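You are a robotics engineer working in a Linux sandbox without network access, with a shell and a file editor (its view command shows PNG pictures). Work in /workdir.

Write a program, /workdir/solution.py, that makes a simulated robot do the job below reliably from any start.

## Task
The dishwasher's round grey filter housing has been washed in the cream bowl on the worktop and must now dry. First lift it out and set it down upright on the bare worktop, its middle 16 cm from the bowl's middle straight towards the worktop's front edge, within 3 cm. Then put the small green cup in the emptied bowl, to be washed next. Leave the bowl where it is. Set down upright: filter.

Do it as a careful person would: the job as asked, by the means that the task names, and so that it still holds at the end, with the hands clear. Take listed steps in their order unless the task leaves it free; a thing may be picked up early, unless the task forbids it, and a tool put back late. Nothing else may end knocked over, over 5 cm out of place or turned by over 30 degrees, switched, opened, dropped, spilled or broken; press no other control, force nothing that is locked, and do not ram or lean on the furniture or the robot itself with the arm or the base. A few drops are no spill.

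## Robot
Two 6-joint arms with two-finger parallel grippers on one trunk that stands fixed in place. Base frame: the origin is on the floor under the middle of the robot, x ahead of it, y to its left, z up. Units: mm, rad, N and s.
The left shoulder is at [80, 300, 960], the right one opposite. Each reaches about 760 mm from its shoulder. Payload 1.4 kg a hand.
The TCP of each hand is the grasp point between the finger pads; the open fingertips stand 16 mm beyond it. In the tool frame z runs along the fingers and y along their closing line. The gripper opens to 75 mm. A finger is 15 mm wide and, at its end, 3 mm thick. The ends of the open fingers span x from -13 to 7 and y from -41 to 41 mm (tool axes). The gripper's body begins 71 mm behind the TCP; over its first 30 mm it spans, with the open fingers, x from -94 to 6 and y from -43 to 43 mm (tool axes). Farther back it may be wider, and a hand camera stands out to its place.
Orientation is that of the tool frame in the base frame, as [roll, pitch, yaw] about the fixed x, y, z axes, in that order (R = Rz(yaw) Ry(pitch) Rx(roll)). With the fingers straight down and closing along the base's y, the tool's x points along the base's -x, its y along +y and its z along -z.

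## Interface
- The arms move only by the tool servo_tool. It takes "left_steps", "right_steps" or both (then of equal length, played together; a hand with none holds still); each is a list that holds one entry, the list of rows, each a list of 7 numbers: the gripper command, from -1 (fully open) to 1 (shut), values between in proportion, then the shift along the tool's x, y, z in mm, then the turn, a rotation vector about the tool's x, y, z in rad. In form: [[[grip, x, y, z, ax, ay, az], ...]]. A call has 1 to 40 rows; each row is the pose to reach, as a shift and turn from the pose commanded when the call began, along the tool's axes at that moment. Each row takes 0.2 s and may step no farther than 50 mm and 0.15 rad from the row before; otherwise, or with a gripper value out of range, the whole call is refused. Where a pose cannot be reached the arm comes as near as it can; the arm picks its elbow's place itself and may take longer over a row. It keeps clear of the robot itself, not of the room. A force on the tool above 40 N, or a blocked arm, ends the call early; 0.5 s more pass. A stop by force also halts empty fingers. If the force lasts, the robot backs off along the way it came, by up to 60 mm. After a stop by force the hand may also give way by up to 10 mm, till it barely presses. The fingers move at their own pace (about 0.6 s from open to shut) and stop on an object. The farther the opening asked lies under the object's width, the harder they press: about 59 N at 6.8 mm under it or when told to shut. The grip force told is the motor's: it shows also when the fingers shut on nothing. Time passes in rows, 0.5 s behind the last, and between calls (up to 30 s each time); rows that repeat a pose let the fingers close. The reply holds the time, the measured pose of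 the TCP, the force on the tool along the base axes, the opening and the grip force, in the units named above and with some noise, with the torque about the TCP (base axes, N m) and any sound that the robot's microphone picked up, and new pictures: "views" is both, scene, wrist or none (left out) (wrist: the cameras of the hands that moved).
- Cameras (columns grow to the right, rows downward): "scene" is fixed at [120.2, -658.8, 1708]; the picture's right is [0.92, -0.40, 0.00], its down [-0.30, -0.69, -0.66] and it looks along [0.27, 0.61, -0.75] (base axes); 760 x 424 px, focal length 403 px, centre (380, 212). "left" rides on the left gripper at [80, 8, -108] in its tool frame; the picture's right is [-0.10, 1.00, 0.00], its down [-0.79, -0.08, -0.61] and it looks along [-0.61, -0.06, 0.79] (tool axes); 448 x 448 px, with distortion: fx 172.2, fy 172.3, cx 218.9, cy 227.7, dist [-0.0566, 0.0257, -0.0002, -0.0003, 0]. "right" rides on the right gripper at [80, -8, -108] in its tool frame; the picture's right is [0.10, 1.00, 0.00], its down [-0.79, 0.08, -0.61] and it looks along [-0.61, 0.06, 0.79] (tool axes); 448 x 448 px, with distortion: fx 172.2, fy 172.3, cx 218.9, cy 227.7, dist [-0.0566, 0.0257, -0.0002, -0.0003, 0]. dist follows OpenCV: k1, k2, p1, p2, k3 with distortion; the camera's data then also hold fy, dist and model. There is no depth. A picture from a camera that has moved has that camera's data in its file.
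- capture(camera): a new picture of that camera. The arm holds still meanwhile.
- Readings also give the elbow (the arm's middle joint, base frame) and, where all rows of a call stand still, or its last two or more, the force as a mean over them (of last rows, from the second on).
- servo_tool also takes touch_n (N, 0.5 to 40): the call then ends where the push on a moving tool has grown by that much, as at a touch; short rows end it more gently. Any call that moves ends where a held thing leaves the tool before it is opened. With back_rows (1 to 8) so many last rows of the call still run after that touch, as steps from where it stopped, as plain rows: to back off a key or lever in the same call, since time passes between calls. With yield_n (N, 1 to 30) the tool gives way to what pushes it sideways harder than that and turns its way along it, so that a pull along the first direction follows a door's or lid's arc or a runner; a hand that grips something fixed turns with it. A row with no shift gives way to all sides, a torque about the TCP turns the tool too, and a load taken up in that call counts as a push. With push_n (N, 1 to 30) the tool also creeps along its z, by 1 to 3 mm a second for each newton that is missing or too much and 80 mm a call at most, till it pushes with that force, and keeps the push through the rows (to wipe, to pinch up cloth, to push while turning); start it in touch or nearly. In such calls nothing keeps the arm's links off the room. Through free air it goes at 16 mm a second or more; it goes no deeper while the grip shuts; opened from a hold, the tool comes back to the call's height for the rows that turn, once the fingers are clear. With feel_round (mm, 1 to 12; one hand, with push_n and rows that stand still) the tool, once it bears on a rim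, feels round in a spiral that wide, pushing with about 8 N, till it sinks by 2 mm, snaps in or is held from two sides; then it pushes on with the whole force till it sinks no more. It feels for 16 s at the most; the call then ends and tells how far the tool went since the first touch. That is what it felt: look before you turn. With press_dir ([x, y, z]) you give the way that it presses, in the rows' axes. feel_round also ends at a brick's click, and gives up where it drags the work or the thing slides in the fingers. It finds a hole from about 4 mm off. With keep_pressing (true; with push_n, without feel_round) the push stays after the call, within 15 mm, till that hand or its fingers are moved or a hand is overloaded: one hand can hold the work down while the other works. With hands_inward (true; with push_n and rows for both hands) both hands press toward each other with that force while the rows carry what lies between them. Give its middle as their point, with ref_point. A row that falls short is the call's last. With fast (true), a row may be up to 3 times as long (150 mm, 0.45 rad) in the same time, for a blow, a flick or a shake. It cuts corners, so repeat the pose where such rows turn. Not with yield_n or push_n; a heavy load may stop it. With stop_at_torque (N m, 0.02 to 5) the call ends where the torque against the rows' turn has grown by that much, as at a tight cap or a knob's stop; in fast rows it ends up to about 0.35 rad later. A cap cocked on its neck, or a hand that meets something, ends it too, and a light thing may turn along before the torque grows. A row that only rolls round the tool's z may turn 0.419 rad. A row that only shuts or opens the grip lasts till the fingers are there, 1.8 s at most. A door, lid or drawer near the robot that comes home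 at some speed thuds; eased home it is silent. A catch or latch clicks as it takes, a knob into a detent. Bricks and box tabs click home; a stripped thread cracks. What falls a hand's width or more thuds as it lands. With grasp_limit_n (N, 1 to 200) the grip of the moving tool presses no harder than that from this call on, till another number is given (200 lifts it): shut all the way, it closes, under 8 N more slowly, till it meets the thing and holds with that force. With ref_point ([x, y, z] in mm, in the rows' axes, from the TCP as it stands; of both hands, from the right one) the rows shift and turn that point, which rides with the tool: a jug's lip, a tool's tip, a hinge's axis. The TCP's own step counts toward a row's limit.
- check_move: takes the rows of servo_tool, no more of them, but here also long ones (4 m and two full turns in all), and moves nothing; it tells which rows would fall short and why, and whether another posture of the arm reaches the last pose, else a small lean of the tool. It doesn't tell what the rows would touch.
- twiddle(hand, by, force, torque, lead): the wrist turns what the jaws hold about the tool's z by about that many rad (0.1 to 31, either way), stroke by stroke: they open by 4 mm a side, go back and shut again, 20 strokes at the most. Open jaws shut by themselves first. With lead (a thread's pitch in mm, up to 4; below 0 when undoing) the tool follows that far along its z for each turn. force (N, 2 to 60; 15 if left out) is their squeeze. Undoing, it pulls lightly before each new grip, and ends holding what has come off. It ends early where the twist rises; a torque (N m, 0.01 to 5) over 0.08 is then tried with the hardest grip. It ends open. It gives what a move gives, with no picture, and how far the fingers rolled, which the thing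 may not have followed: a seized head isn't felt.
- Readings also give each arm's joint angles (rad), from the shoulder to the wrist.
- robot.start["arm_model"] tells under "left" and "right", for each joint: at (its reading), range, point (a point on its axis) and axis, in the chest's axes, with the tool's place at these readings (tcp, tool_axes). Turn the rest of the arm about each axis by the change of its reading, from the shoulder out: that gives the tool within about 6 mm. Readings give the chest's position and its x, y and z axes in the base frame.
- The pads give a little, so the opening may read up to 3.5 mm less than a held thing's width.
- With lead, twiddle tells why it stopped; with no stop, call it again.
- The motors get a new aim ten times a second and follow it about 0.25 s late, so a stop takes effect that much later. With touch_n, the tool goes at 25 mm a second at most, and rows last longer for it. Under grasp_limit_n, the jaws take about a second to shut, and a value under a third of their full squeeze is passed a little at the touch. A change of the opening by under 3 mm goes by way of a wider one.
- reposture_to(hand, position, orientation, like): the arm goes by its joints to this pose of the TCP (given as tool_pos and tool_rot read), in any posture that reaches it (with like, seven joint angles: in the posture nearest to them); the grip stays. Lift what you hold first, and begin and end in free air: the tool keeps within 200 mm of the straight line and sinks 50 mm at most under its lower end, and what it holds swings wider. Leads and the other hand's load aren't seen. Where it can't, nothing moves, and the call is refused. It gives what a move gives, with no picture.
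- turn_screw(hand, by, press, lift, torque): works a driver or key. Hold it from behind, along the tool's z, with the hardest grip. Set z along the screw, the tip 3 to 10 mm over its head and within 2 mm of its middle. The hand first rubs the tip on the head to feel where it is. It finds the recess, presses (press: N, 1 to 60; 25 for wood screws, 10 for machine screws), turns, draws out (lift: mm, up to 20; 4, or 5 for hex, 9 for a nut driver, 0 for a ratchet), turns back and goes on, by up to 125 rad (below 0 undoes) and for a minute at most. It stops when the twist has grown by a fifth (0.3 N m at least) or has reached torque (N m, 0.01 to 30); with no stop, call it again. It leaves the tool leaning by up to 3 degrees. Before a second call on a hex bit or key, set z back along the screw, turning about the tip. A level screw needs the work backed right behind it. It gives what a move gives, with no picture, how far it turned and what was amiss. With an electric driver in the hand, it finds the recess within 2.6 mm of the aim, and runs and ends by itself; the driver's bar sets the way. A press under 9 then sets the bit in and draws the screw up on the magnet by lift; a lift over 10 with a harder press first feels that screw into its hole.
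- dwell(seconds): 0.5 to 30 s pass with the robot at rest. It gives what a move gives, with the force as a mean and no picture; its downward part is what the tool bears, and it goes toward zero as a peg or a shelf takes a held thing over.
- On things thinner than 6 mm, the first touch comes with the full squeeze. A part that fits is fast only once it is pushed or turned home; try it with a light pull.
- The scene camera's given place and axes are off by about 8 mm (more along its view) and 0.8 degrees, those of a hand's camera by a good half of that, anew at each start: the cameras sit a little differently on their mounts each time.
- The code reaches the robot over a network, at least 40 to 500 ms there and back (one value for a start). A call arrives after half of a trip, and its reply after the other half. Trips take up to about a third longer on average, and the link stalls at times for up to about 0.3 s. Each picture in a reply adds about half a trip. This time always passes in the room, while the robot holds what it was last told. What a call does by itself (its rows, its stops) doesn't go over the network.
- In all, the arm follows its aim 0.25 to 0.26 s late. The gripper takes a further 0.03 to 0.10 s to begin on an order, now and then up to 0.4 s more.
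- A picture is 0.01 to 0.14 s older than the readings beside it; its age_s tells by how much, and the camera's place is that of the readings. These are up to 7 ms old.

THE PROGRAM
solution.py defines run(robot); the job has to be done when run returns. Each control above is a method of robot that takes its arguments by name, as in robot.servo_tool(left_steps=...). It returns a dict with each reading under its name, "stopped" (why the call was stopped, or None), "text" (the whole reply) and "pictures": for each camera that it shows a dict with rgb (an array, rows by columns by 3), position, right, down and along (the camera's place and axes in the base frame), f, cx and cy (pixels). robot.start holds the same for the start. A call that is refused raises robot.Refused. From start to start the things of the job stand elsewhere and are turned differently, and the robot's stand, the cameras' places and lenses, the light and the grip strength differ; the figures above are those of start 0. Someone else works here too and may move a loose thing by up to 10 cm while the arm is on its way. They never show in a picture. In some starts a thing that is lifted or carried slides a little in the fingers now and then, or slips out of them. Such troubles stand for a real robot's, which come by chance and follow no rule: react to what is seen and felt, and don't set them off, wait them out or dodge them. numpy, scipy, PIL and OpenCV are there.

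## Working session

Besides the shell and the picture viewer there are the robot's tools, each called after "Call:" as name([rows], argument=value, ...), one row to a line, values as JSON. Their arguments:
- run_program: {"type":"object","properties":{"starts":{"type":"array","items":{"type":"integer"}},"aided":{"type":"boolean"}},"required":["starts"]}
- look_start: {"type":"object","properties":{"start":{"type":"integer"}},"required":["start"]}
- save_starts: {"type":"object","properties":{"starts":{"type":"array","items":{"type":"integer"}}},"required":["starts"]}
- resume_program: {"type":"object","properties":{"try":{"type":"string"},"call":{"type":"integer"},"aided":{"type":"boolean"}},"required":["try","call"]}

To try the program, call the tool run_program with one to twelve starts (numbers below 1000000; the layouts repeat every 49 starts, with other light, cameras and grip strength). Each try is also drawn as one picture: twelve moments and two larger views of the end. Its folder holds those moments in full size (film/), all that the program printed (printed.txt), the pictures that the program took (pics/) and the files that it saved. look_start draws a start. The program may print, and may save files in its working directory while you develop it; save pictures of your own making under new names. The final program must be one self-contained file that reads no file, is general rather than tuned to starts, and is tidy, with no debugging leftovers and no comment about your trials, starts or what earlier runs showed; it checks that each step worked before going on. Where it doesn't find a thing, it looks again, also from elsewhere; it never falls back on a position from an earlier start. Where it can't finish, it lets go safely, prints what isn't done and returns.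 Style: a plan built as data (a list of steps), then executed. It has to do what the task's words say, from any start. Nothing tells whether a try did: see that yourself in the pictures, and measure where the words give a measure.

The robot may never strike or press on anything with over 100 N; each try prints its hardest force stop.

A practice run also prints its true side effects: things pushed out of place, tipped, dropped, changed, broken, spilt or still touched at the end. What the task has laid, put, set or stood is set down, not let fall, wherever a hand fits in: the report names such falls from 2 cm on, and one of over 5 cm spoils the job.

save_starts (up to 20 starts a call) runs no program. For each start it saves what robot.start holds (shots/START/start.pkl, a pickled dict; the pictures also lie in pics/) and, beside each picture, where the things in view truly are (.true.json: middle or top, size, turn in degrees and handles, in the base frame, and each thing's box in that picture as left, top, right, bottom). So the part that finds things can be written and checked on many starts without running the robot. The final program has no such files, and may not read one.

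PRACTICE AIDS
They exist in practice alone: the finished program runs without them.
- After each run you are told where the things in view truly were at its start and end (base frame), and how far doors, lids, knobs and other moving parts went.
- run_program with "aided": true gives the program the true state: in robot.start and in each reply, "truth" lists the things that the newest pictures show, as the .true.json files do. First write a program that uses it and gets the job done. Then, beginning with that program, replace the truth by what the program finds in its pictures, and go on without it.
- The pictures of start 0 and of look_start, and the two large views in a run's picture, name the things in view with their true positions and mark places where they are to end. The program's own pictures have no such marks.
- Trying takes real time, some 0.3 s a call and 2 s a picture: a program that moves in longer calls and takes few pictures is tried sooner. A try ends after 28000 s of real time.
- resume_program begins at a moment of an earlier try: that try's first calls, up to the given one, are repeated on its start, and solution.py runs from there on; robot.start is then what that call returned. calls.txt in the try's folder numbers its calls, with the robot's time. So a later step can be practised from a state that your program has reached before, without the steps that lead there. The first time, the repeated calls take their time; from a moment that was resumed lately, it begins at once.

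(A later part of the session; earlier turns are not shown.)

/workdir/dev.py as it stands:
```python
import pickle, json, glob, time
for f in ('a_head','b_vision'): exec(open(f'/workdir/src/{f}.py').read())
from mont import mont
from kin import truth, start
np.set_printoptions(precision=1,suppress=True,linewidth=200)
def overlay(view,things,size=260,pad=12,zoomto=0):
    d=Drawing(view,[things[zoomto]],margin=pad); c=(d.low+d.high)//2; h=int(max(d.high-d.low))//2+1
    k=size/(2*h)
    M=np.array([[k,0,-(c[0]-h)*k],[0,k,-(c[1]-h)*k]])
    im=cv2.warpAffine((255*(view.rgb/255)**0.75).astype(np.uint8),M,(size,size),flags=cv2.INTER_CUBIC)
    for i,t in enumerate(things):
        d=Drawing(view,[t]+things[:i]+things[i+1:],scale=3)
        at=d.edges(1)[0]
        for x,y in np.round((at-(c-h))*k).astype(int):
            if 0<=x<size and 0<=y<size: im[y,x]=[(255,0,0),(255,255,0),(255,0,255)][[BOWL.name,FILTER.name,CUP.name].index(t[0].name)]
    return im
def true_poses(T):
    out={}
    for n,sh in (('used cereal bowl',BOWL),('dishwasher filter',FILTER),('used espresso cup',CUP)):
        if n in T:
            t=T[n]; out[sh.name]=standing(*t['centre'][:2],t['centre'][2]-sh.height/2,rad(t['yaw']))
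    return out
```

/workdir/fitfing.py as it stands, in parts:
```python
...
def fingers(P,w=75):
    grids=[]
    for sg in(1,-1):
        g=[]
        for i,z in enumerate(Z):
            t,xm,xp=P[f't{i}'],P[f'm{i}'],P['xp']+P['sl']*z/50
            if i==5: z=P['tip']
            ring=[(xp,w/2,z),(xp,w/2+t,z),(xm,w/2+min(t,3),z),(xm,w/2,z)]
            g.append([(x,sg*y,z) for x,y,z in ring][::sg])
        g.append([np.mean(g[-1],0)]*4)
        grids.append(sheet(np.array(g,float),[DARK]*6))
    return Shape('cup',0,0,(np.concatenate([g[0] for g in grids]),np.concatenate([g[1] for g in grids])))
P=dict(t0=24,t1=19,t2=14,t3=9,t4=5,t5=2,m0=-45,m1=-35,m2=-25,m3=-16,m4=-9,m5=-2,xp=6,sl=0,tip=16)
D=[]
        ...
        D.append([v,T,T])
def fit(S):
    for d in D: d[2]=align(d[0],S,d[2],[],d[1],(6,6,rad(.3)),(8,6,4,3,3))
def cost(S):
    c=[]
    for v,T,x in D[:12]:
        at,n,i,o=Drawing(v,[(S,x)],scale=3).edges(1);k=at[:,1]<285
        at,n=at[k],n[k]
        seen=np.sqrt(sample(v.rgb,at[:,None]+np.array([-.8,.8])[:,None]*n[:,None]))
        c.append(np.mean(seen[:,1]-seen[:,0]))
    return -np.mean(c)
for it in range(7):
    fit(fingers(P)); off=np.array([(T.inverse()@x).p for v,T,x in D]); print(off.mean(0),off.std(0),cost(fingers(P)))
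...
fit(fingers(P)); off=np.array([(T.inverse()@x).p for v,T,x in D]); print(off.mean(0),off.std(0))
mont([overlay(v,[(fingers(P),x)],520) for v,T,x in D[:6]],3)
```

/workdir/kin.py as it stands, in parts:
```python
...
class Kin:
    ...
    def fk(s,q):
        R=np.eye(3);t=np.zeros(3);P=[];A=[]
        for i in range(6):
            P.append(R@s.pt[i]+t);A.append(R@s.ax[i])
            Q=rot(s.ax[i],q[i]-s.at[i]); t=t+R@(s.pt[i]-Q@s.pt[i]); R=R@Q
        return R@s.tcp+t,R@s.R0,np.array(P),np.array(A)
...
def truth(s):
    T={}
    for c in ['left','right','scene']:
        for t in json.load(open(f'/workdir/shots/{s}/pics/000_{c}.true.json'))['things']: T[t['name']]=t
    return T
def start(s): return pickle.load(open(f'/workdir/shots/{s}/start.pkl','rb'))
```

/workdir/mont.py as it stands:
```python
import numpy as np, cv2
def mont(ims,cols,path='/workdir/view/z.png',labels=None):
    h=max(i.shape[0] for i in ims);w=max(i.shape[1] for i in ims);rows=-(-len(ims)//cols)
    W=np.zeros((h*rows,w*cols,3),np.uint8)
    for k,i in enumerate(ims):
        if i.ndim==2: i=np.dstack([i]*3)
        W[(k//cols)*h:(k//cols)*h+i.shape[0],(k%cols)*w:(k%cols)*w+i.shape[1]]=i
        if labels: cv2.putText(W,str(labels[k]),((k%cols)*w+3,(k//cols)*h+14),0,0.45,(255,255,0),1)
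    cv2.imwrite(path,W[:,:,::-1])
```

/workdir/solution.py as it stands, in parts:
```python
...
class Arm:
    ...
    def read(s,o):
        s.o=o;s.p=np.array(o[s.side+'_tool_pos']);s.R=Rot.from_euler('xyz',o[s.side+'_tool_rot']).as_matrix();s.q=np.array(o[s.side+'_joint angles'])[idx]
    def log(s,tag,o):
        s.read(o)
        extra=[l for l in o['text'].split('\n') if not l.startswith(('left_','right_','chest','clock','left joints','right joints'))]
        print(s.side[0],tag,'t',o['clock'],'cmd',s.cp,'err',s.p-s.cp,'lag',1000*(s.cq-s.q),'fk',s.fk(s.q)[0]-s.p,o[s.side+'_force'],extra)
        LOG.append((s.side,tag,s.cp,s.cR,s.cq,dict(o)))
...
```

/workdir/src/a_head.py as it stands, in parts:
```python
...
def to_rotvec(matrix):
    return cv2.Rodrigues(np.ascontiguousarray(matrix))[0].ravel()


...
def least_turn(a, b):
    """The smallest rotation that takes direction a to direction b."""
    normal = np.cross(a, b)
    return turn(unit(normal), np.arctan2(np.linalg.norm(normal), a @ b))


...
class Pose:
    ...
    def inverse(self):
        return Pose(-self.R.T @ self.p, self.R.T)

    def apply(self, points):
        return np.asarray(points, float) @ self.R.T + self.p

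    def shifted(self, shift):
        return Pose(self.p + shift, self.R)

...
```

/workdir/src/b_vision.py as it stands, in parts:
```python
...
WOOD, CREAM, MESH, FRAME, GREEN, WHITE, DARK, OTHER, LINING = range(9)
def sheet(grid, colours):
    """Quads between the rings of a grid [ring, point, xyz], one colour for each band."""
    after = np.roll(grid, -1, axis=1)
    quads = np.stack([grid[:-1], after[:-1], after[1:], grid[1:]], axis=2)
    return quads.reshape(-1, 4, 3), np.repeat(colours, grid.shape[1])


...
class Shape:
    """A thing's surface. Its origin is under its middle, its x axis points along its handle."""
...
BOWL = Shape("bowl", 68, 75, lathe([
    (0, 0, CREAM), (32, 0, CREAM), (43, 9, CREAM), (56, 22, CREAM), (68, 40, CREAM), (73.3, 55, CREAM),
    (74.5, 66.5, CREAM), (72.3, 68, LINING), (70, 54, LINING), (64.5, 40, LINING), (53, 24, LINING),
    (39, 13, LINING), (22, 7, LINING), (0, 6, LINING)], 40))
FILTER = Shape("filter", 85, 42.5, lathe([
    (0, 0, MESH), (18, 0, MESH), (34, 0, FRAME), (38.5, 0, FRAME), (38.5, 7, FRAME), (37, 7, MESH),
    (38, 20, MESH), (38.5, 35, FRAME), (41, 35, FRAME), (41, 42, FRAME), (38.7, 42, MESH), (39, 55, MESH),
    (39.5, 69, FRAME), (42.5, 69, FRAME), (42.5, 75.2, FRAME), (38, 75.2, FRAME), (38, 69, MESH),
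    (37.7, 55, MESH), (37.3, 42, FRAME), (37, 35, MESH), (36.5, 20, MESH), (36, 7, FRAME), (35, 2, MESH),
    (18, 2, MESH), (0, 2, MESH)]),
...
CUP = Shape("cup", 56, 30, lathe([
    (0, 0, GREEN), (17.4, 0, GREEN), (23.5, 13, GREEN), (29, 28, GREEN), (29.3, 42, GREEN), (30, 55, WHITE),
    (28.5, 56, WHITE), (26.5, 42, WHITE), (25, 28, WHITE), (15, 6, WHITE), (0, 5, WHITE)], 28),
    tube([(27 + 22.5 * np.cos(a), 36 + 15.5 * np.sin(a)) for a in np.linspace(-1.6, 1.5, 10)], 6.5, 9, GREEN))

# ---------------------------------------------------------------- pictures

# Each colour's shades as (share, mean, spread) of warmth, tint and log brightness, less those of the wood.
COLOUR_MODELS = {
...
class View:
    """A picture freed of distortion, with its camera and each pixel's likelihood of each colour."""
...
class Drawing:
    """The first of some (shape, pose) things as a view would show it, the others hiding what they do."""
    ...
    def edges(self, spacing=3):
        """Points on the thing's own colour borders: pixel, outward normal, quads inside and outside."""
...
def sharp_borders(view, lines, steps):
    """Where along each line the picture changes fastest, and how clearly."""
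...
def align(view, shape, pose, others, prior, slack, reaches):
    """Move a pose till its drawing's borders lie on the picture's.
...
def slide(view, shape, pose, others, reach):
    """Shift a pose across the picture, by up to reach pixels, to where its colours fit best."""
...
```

View /workdir/view/z.png

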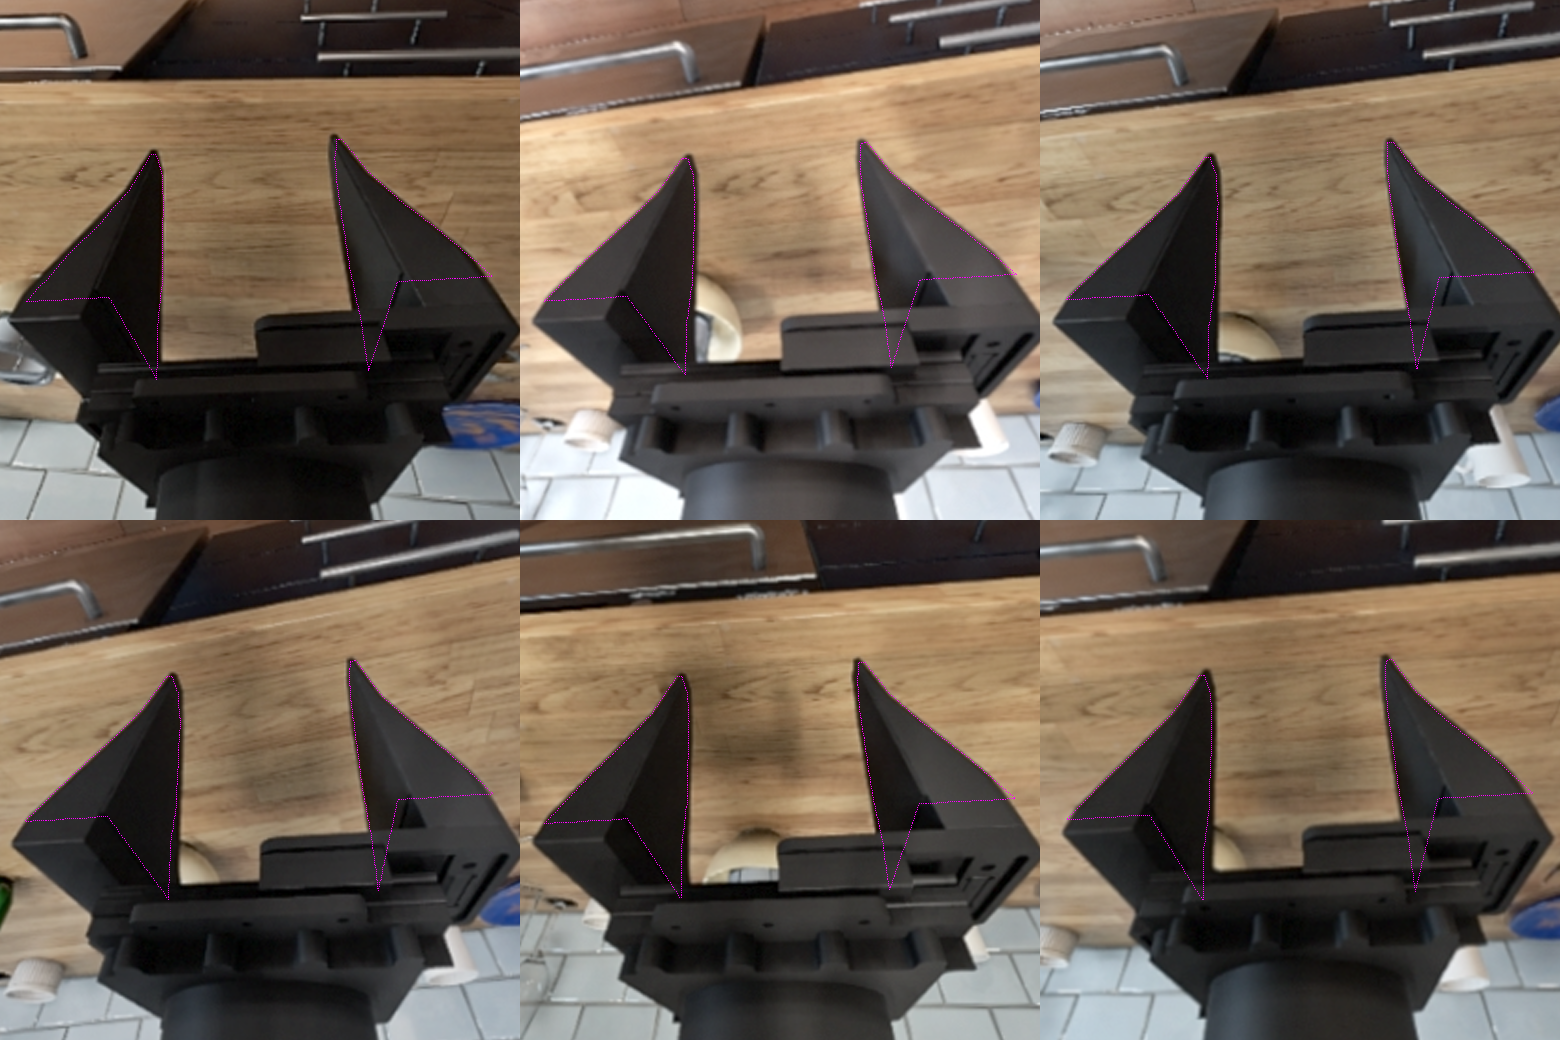

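```bash
cd /workdir; python3 - <<'E'
s=open('fitfing.py').read()
s=s.replace("ring=[(xp,w/2,z),(xp,w/2+t,z),(xm,w/2+min(t,3),z),(xm,w/2,z)]","h=w/2+P['w'];ring=[(xp,h,z),(xp,w/2+t,z),(xm,w/2+min(t,3),z),(xm,h,z)]")
s=s.replace("P=dict(t0=24,t1=19,t2=14,t3=9,t4=5,t5=2,m0=-45,m1=-35,m2=-25,m3=-16,m4=-9,m5=-2,xp=6,sl=0,tip=16)","P=dict(t0=24.5,t1=19.5,t2=12.5,t3=7,t4=4,t5=2.4,m0=-50,m1=-41,m2=-33,m3=-21,m4=-10,m5=0,xp=7,sl=0,tip=12,w=-1)")
s=s.replace("cost(S):\n    c=[]","cost(S):\n    c=[]").replace("D[:12]","D").replace("range(7)","range(6)")
open('fitfing.py','w').write(s)
E
time python3 fitfing.py
```

```text
[ 0.3 -0.2 -8.3] [3.1 2.4 5.5] -1.514575
{'t0': 22.1, 't1': 17.1, 't2': 10.5, 't3': 5.0, 't4': 2.6, 't5': 1.4, 'm0': -52.0, 'm1': -39.0, 'm2': -29.0, 'm3': -21.0, 'm4': -11.2, 'm5': -2.8, 'xp': 7.0, 'sl': 0.0, 'tip': 12.0, 'w': -1.0}
[ 1.7 -0.3 -6.8] [3.2 2.7 5. ] -1.6987537
{'t0': 21.7, 't1': 17.1, 't2': 10.1, 't3': 5.0, 't4': 2.6, 't5': 1.4, 'm0': -54.0, 'm1': -38.2, 'm2': -29.0, 'm3': -20.2, 'm4': -10.4, 'm5': -0.8, 'xp': 7.0, 'sl': 0.0, 'tip': 11.6, 'w': -1.0}
[ 1.8 -0.2 -6.3] [3.1 2.7 4.8] -1.6931044
{'t0': 21.7, 't1': 16.7, 't2': 10.1, 't3': 4.6, 't4': 3.0, 't5': 1.0, 'm0': -54.8, 'm1': -38.2, 'm2': -29.0, 'm3': -19.4, 'm4': -9.6, 'm5': -2.0, 'xp': 7.0, 'sl': 0.0, 'tip': 11.6, 'w': -1.0}
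[ 1.7 -0.4 -5.8] [3.2 2.7 4.9] -1.6093072
{'t0': 21.7, 't1': 16.7, 't2': 10.1, 't3': 4.6, 't4': 3.0, 't5': 1.0, 'm0': -58.8, 'm1': -37.4, 'm2': -29.0, 'm3': -19.4, 'm4': -9.6, 'm5': 0.8, 'xp': 7.0, 'sl': 0.0, 'tip': 11.6, 'w': -1.0}
[ 1.7 -0.3 -5.7] [3.  2.7 4.7] -1.6218182
{'t0': 21.7, 't1': 17.1, 't2': 10.1, 't3': 5.0, 't4': 2.6, 't5': 1.4, 'm0': -66.8, 'm1': -38.2, 'm2': -29.0, 'm3': -19.4, 'm4': -9.6, 'm5': -0.8, 'xp': 7.0, 'sl': 0.0, 'tip': 11.2, 'w': -1.0}
[ 1.7 -0.3 -6.2] [3.2 2.7 5. ] -1.6114572
{'t0': 21.3, 't1': 17.1, 't2': 10.1, 't3': 5.0, 't4': 2.6, 't5': 1.4, 'm0': -62.0, 'm1': -36.2, 'm2': -29.0, 'm3': -20.2, 'm4': -9.6, 'm5': -2.4, 'xp': 7.0, 'sl': 0.0, 'tip': 10.8, 'w': -1.0}
[ 1.7 -0.2 -5.9] [3.2 2.7 4.9]
real	2m41.373s
user	2m56.378s
sys	0m25.346s
```

View /workdir/view/z.png

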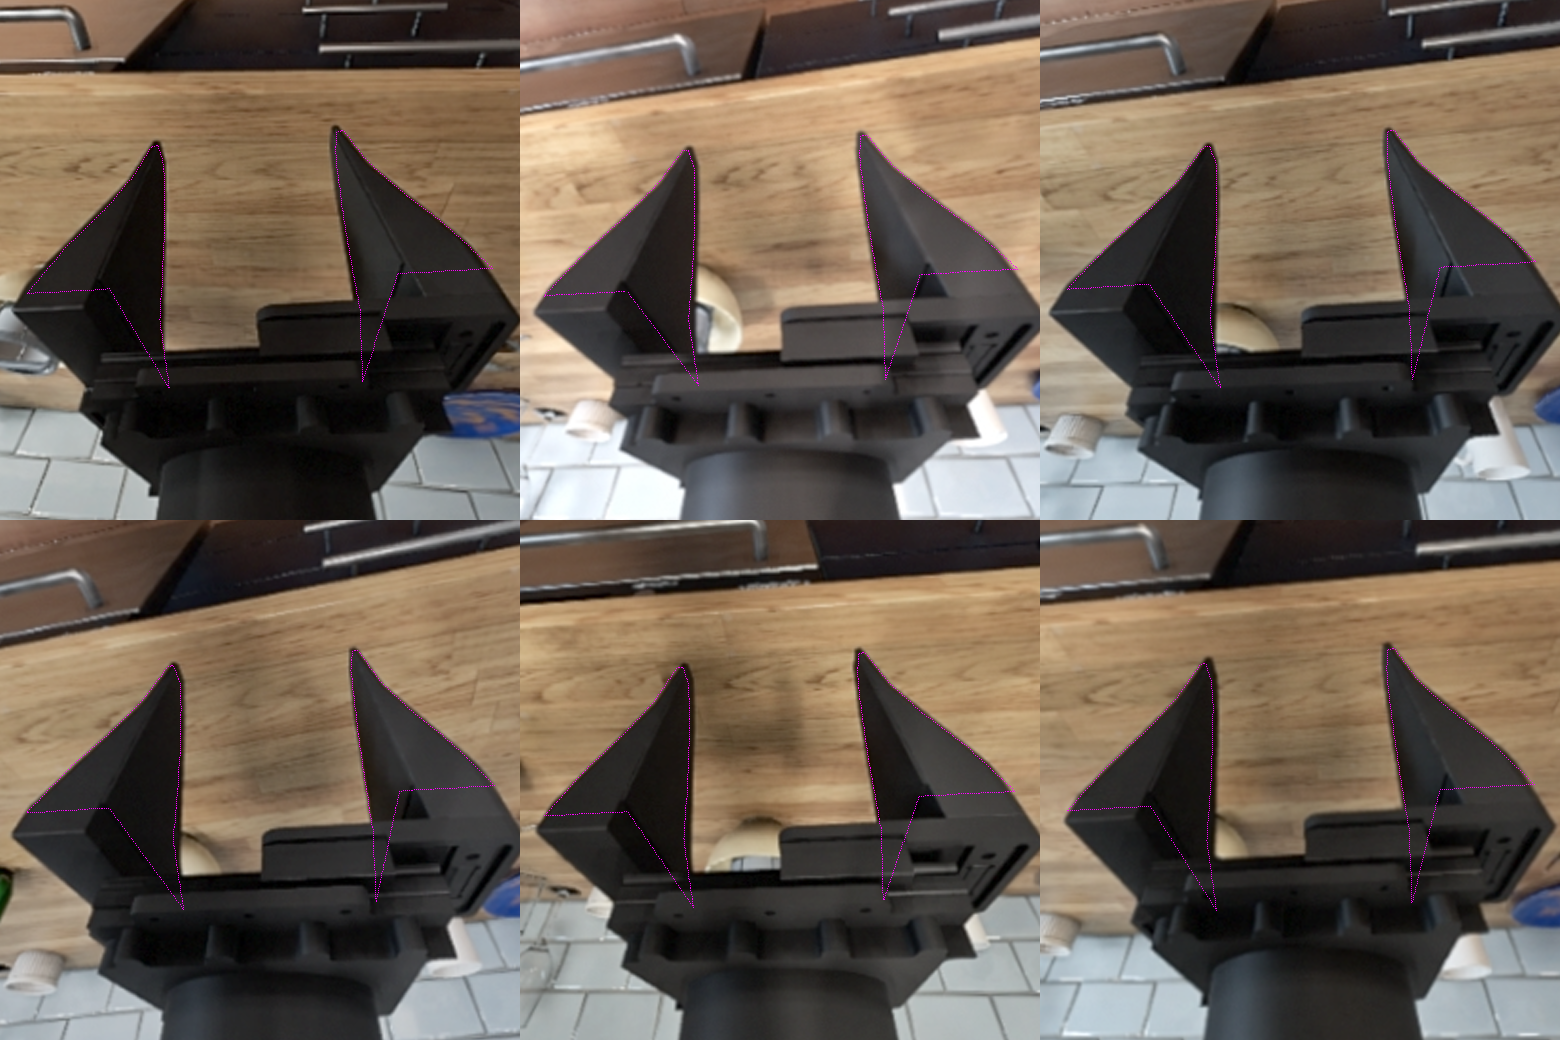

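```bash
cd /workdir; python3 - <<'E'
s=open('fitfing.py').read()
a=s.index('def fit(S)');b=s.index('for it in range')
s=s[:a]+'''PALM=Shape('cup',0,0,sheet(np.array([[(x*k-44*(1-k),y*k,z) for x,y in((8,-64),(8,64),(-94,64),(-94,-64))] for z,k in((-110,1),(-80,1),(-52,1),(-52,.5),(-52,0))],float),[DARK]*4))
def fit(S):
    for d in D: d[2]=align(d[0],S,d[2],[(PALM,d[1])],d[1],(6,6,rad(.3)),(8,6,4,3,3,3))
steps=np.arange(-3,3.1,.5)
def cost(S):
    c=[]
    for v,T,x in D:
        at,n,i,o=Drawing(v,[(S,x),(PALM,T)],scale=3).edges(1)
        off,w=sharp_borders(v,at[:,None]+steps[:,None]*n[:,None],steps)
        c.append(np.mean(np.where(w>.3,off**2/(1+off**2),.8)))
    return np.mean(c)
'''+s[b:]
s=s.replace("P=dict(t0=24.5,t1=19.5,t2=12.5,t3=7,t4=4,t5=2.4,m0=-50,m1=-41,m2=-33,m3=-21,m4=-10,m5=0,xp=7,sl=0,tip=12,w=-1)","P=dict(t0=24,t1=19,t2=12,t3=6.5,t4=4,t5=2.4,m0=-50,m1=-41,m2=-33,m3=-23,m4=-13,m5=-3,xp=7,sl=0,tip=12,w=-.5)").replace('range(6)','range(4)').replace("[(fingers(P),x)],520","[(fingers(P),x),(PALM,T)],520")
open('fitfing.py','w').write(s)
E
time python3 fitfing.py
```

```text
[-1.1 -0.3 -0.8] [3.4 2.4 4.5] 0.2768236255865295
{'t0': 22.4, 't1': 17.0, 't2': 11.0, 't3': 4.9, 't4': 3.4, 't5': 1.4, 'm0': -58.0, 'm1': -45.0, 'm2': -32.2, 'm3': -23.0, 'm4': -13.0, 'm5': -5.0, 'xp': 7.0, 'sl': 0.0, 'tip': 11.6, 'w': -0.5}
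[-0.1 -0.5 -0.1] [3.3 2.7 4.5] 0.24741684917605822
{'t0': 22.0, 't1': 17.0, 't2': 10.6, 't3': 5.3, 't4': 3.0, 't5': 1.0, 'm0': -66.0, 'm1': -45.0, 'm2': -31.4, 'm3': -22.2, 'm4': -12.2, 'm5': -5.0, 'xp': 7.0, 'sl': 0.0, 'tip': 11.6, 'w': -0.5}
[-0.2 -0.4  0.3] [3.3 2.7 4.2] 0.22981359049830916
{'t0': 22.4, 't1': 17.0, 't2': 10.2, 't3': 5.3, 't4': 3.0, 't5': 1.0, 'm0': -62.0, 'm1': -53.0, 'm2': -31.4, 'm3': -22.2, 'm4': -12.2, 'm5': -3.0, 'xp': 7.0, 'sl': 0.0, 'tip': 11.6, 'w': -0.5}
[-0.2 -0.5  0.6] [3.3 2.7 4.3] 0.22930808735755462
{'t0': 21.6, 't1': 17.0, 't2': 10.2, 't3': 5.3, 't4': 3.0, 't5': 1.4, 'm0': -70.0, 'm1': -61.0, 'm2': -30.6, 'm3': -20.2, 'm4': -10.2, 'm5': -3.0, 'xp': 7.0, 'sl': 0.0, 'tip': 11.6, 'w': -0.9}
[-0.  -0.4  0.1] [3.3 2.7 4.1]
real	2m8.320s
user	2m12.442s
sys	0m18.213s
```

```bash
cd /workdir; python3 - <<'E'
s=open('src/b_vision.py').read()
s=s.replace('''

# ---------------------------------------------------------------- pictures''','''
# A finger's cross-sections in the tool frame: z, thickness, least x. Its greatest x is 7 throughout.
FINGER = np.array([(-54, 22, -65), (-40, 17, -48), (-25, 10.3, -31), (-10, 5.3, -21.5), (4, 3, -11.5), (11.6, 1.3, -3.5)])
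PALM = Shape("palm", 0, 0, sheet(np.array([
    [(x * size - 44 * (1 - size), y * size, z) for x, y in ((8, -64), (8, 64), (-94, 64), (-94, -64))]
    for z, size in ((-110, 1), (-80, 1), (-52, 1), (-52, 0.5), (-52, 0))]), [DARK] * 4))


def fingers(opening):
    sides = []
    for side in (1, -1):
        inner = opening / 2 - 0.7
        rings = [[(7, inner, z), (7, opening / 2 + thick, z), (back, opening / 2 + min(thick, 3), z),
                  (back, inner, z)][::side] for z, thick, back in FINGER]
        rings.append([np.mean(rings[-1], axis=0)] * 4)
        sides.append(sheet(np.array(rings) * (1, side, 1), [DARK] * len(FINGER)))
    return Shape("fingers", 0, 0, *sides)


# ---------------------------------------------------------------- pictures''')
open('src/b_vision.py','w').write(s)
s=open('dev.py').read()
s=s.replace("[[BOWL.name,FILTER.name,CUP.name].index(t[0].name)]","[{'bowl':0,'filter':1}.get(t[0].name,2)]")
open('dev.py','w').write(s)
E
cat > errmodel.py <<'E'
from dev import *
from kin import Kin
from scipy.optimize import least_squares
import copy
def combo(b,f,z):
    s=copy.copy(b); s.quads=np.r_[b.quads,f.quads+UP*z]; s.colours=np.r_[b.colours,f.colours]; s.on_handle=np.r_[b.on_handle,f.on_handle]
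    s.centres=s.quads.mean(1); s.normals=np.r_[b.normals,f.normals]; return s
C=combo(BOWL,FILTER,14);sl=(40,30,rad(5))
for s in (29,4,0,33):
  T=true_poses(truth(s))
  for arm in('left','right'):
    K=Kin(start(s),arm);obs=[];offs=[]
    for side,tag,p,R,q,o in pickle.load(open(f'runs/005_start{s}/log.pkl','rb')):
        if side!=arm or side not in o.get('pictures',{}): continue
        v=View(o['pictures'][side]);H=Pose(np.array(o[side+'_tool_pos']),Rotation.from_euler('xyz',o[side+'_tool_rot']).as_matrix())
        f=align(v,fingers(75),H,[(PALM,H)],H,(6,6,rad(.3)),(8,6,4,3,3,3));offs.append((H.inverse()@f).p)
        if tag=='up': continue
        sh,t=(C,T['bowl']) if 'bowl' in tag else (CUP,T['cup'])
        oc=[(fingers(75),f),(PALM,f)]
        x=align(v,sh,slide(v,sh,t,oc,60),oc,t,sl,(12,12,8,6,4,3,3,3))
        obs.append((tag,np.array(o[side+'_joint angles'])[[0,1,3,4,5,6]],H,x,t,sh))
    offs=np.array(offs);off=np.median(offs,0);print(s,arm,'mount',off,offs.std(0))
    def res(z):
        out=[]
        for tag,q,H,x,t,sh in obs:
            a,A,P,Ax=K.fk(q); lever=np.cross(Ax,a-A@[40,0,80]-P)[:,2]
            b,B=K.fk(q+z[:6]-z[6:12]*lever/400)[:2]
            w=Pose(b,B)@Pose(a,A).inverse()@x.shifted(-H.R@off)
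            out.append(np.r_[w.apply(sh.middle)-t.apply(sh.middle),np.degrees(to_rotvec(least_turn(UP,w.R[:,2])))[:2]])
        return np.array(out)
    r0=res(np.zeros(12))
    z=least_squares(lambda z:np.r_[(res(z)/[2,2,2,1,1]).ravel(),z[:6]/.03,z[6:]/.03],np.zeros(12),loss='soft_l1').x
    print('  delta',np.degrees(z[:6]),'sag',np.degrees(z[6:]),'rms before',np.sqrt((r0**2).mean(0)),'after',np.sqrt((res(z)**2).mean(0)))
    if s==29 and arm=='left':
        for o,a,b in zip(obs,r0,res(z)): print('     ',o[0],a,b)
E
python3 errmodel.py
```

```text
29 left mount [-1.4 -1.9 -1. ] [2.  1.4 2.8]
  delta [-0.3  4.2 -3.7  3.2  0.3  0. ] sag [-0.  -0.4  0.8  0.9 -4.4 -0. ] rms before [ 6.5 11.7 26.8  1.   4.2] after [4.7 8.1 2.2 1.1 1.8]
      bowl55,-90,0,140 [ 2.9 -4.4 30.8 -1.  -4.6] [-0.9  1.5  3.4 -0.  -0.3]
      bowl55,-90,0,100 [ 2.2 -1.3 28.5 -0.8 -4.6] [-0.2  4.1  1.8  0.1 -0.3]
      bowl55,-90,0,60 [ 0.8 -1.  26.3 -0.7 -4.5] [-0.6  3.9  0.2  0.2 -0.3]
      bowl50,-90,0,140 [ 3.3  5.5 26.5  0.2 -4.2] [-1.   7.9  2.1 -0.3  0.1]
      bowl50,-90,0,100 [ 2.2  1.8 25.   0.2 -4.4] [-1.   4.5  0.7 -0.2 -0.2]
      bowl50,-90,0,60 [ 0.8  0.9 23.   0.1 -4.7] [-1.4  3.9 -1.1 -0.1 -0.4]
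      bowl55,0,-30,140 [ 7.8 -2.3 24.5 -0.  -5. ] [ 1.2  0.7 -1.3 -0.2 -0.7]
      bowl55,0,-30,100 [ 6.3 -3.  23.2 -0.4 -4.8] [ 0.7  0.4 -2.3 -0.4 -0.5]
      bowl55,0,-30,60 [ 4.2 -3.4 22.2 -1.1 -5. ] [-0.7  0.1 -2.9 -0.8 -0.8]
      bowl55,0,20,140 [  6.4 -12.6  21.1  -1.7  -4.2] [ 0.5 -2.1 -2.1  0.7 -0.7]
      bowl55,0,20,100 [ 6.  -8.9 20.9 -1.6 -4.6] [ 0.4  0.4 -2.6  0.5 -1. ]
      bowl55,0,20,60 [ 4.5 -8.  20.  -1.7 -5. ] [-0.4  0.1 -3.6  0.2 -1.3]
      cup160 [ -8.3 -26.8  35.6  -0.    1.4] [ -7.5 -19.5   2.1   3.3   4.1]
      cup120 [-11.4 -22.7  34.8  -1.3   1.1] [-10.5 -16.1   2.4   2.    3.8]
      cup80 [-13.5 -20.4  32.7  -1.7   1. ] [-12.7 -14.    1.1   1.6   3.7]
29 right mount [-8.8 -2.1  1.1] [2.1 0.3 0.8]
  delta [ 0.3  1.7  1.1 -2.2 -0.4  0.6] sag [ 0.  -1.7  0.7 -1.2 -1.5  0. ] rms before [6.  6.3 6.7 1.7 1.7] after [3.4 1.3 1.5 1.4 1.2]
4 left mount [ 0.1  1.4 -2.9] [1.2 0.7 2.4]
  delta [ 0.7 -3.7  1.4 -2.3  1.6 -2.6] sag [-0.   1.7  0.9 -1.   0.5  0.1] rms before [8.4 9.5 9.7 2.5 4.1] after [4.  7.9 1.5 1.1 1.3]
4 right mount [ 1.8 -3.8 -0.7] [0.3 0.3 0.3]
  delta [ 0.3 -0.8  0.9 -2.5  2.5  2.7] sag [-0.   0.2 -0.3 -1.  -0.1 -0. ] rms before [14.4  4.5  7.6  0.8  5.4] after [0.8 0.7 0.7 1.5 2.4]
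0 left mount [-3.6  2.8 -0.8] [2.1 1.9 1.1]
  delta [-1.1  0.   0.4  0.5 -2.5  2.5] sag [ 0.   0.7  0.3  0.2  0.3 -0.1] rms before [14.2  5.1 21.2  2.5  3. ] after [9.5 5.9 7.8 2.1 2. ]
0 right mount [ 0.3  2.8 -2. ] [0.2 0.2 0.2]
  delta [-0.2 -0.5  1.2 -1.3  2.4  2.2] sag [-0.  -0.2  0.1 -0.7  0.1 -0. ] rms before [ 5.5 10.1  2.9  1.   5. ] after [1.1 1.1 0.5 1.5 3.3]
33 left mount [-4.1  0.5  0.6] [2.3 0.9 3.4]
  delta [-0.4  0.  -1.1  2.4 -1.4 -0.7] sag [ 0.   0.8 -0.1  2.4  0.6 -0. ] rms before [11.6  6.4 16.1  0.7  3. ] after [2.9 2.7 3.1 1.5 1.5]
33 right mount [ 1.9  0.2 -1.8] [0.2 0.4 0.4]
  delta [ 0.8 -2.3  2.5 -0.3  1.5  0.7] sag [-0.   0.1  0.2 -0.2  0.7 -0. ] rms before [9.7 4.6 1.8 0.8 3.4] after [1.  2.9 1.4 1.  3.2]
```

```bash
cd /workdir; python3 - <<'E'
import pickle,numpy as np
np.set_printoptions(precision=0,suppress=True,linewidth=200)
for s in (29,4,0,33):
    L=pickle.load(open(f'runs/005_start{s}/log.pkl','rb'))
    prev=None;rows=[];J={}
    for side,tag,p,R,q,o in L:
        lag=1000*(q-np.array(o[side+'_joint angles'])[[0,1,3,4,5,6]])
        if tag[0]=='j': J[tag]=lag
    print(s,'up',np.array([J[f'j{j}1'][j] for j in range(6)]),'down',np.array([J[f'j{j}-1'][j] for j in range(6)]))
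    if s==4:
        for k,v in J.items(): print('   ',k,v)
E
grep -h "rep t" runs/005_start*/printed.txt | cut -c1-150
```

```text
29 up [6. 8. 8. 7. 4. 7.] down [ -2. -15.  -7. -10.  -5.  -3.]
4 up [ 2. 10.  2.  7.  8.  2.] down [  1. -16.  -3.  -2.  -2.  -8.]
    j01 [ 2. 12. -6. -9. -0. -5.]
    j0-1 [  1.   8.  -3. -11.   3.  -3.]
    j11 [ 2. 10. -3. -5.  2.  2.]
    j1-1 [  1. -16.   1.  -4.   2.   0.]
    j21 [ 1. 12.  2.  7.  2.  0.]
    j2-1 [ 1.  5. -3.  3.  2.  0.]
    j31 [ 2.  5. -1.  7.  2.  0.]
    j3-1 [ 1.  5. -3. -2.  2.  0.]
    j41 [ 1.  5. -3. 10.  8.  0.]
    j4-1 [ 1.  5. -3. 10. -2.  0.]
    j51 [ 1.  5. -3.  5.  3.  2.]
    j5-1 [-1.  5. -3.  3.  3. -8.]
0 up [-3.  9. -7.  5. 10.  8.] down [ -8.  -7. -14.  -7.  -5.  -9.]
33 up [ 2. 15.  3. 10.  5.  9.] down [ -3. -12.  -8. -11.  -4.  -5.]
l rep t 1.1 cmd [ 300.  300. 1090.] err [-1.7  1.   1.8] lag [ 0.   2.7  7.2 -9.8 -5.2 -0. ] fk [-0.1 -0.1  0.2] [-0.9, -0.2, 0.4] []
r rep t 2.3 cmd [ 300. -300. 1090.] err [1.  0.9 0.3] lag [-0.1 -2.5  4.3  0.1  6.7  4.8] fk [-0.2  0.   0.5] [-1.2, -0.4, -2.3] []
l rep t 1.1 cmd [ 300.  300. 1090.] err [ 0.8 -0.2  2.7] lag [-0.1  5.5  4.5  5.9  1.8  1.8] fk [ 0.4 -0.   0.4] [0.2, -1.0, 2.4] []
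r rep t 2.2 cmd [ 300. -300. 1090.] err [ 1.9 -0.2  1. ] lag [ 1.9  0.7  0.2  7.1 -0.3 -2. ] fk [-0.3 -0.2 -0.2] [-1.6, 0.1, -1.4] []
l rep t 1.1 cmd [ 300.  300. 1090.] err [-1.2  1.4  1.3] lag [  5.   -1.6   7.4 -10.1   1.9   5.1] fk [-0.  -0.3 -0.2] [-0.1, 0.9, -0.6] []
r rep t 2.3 cmd [ 300. -300. 1090.] err [ 1.2 -0.1  0.6] lag [ 5.3 -6.5  6.1 -0.7  7.   9.4] fk [ 0.2 -0.4 -0.2] [-0.8, -1.8, 0.8] []
l rep t 1.1 cmd [ 300.  300. 1090.] err [2.1 0.2 0.2] lag [ 1.9  0.5 -2.7 13.3  1.8  5. ] fk [0.6 0.2 0.2] [-0.7, -0.7, -3.1] []
r rep t 2.3 cmd [ 300. -300. 1090.] err [ 2.7 -0.7 -0.5] lag [ 2.8 -4.3 -1.1  9.2  1.8  1.9] fk [-0.2  0.2 -0. ] [-1.1, -0.4, -3.6] []
```

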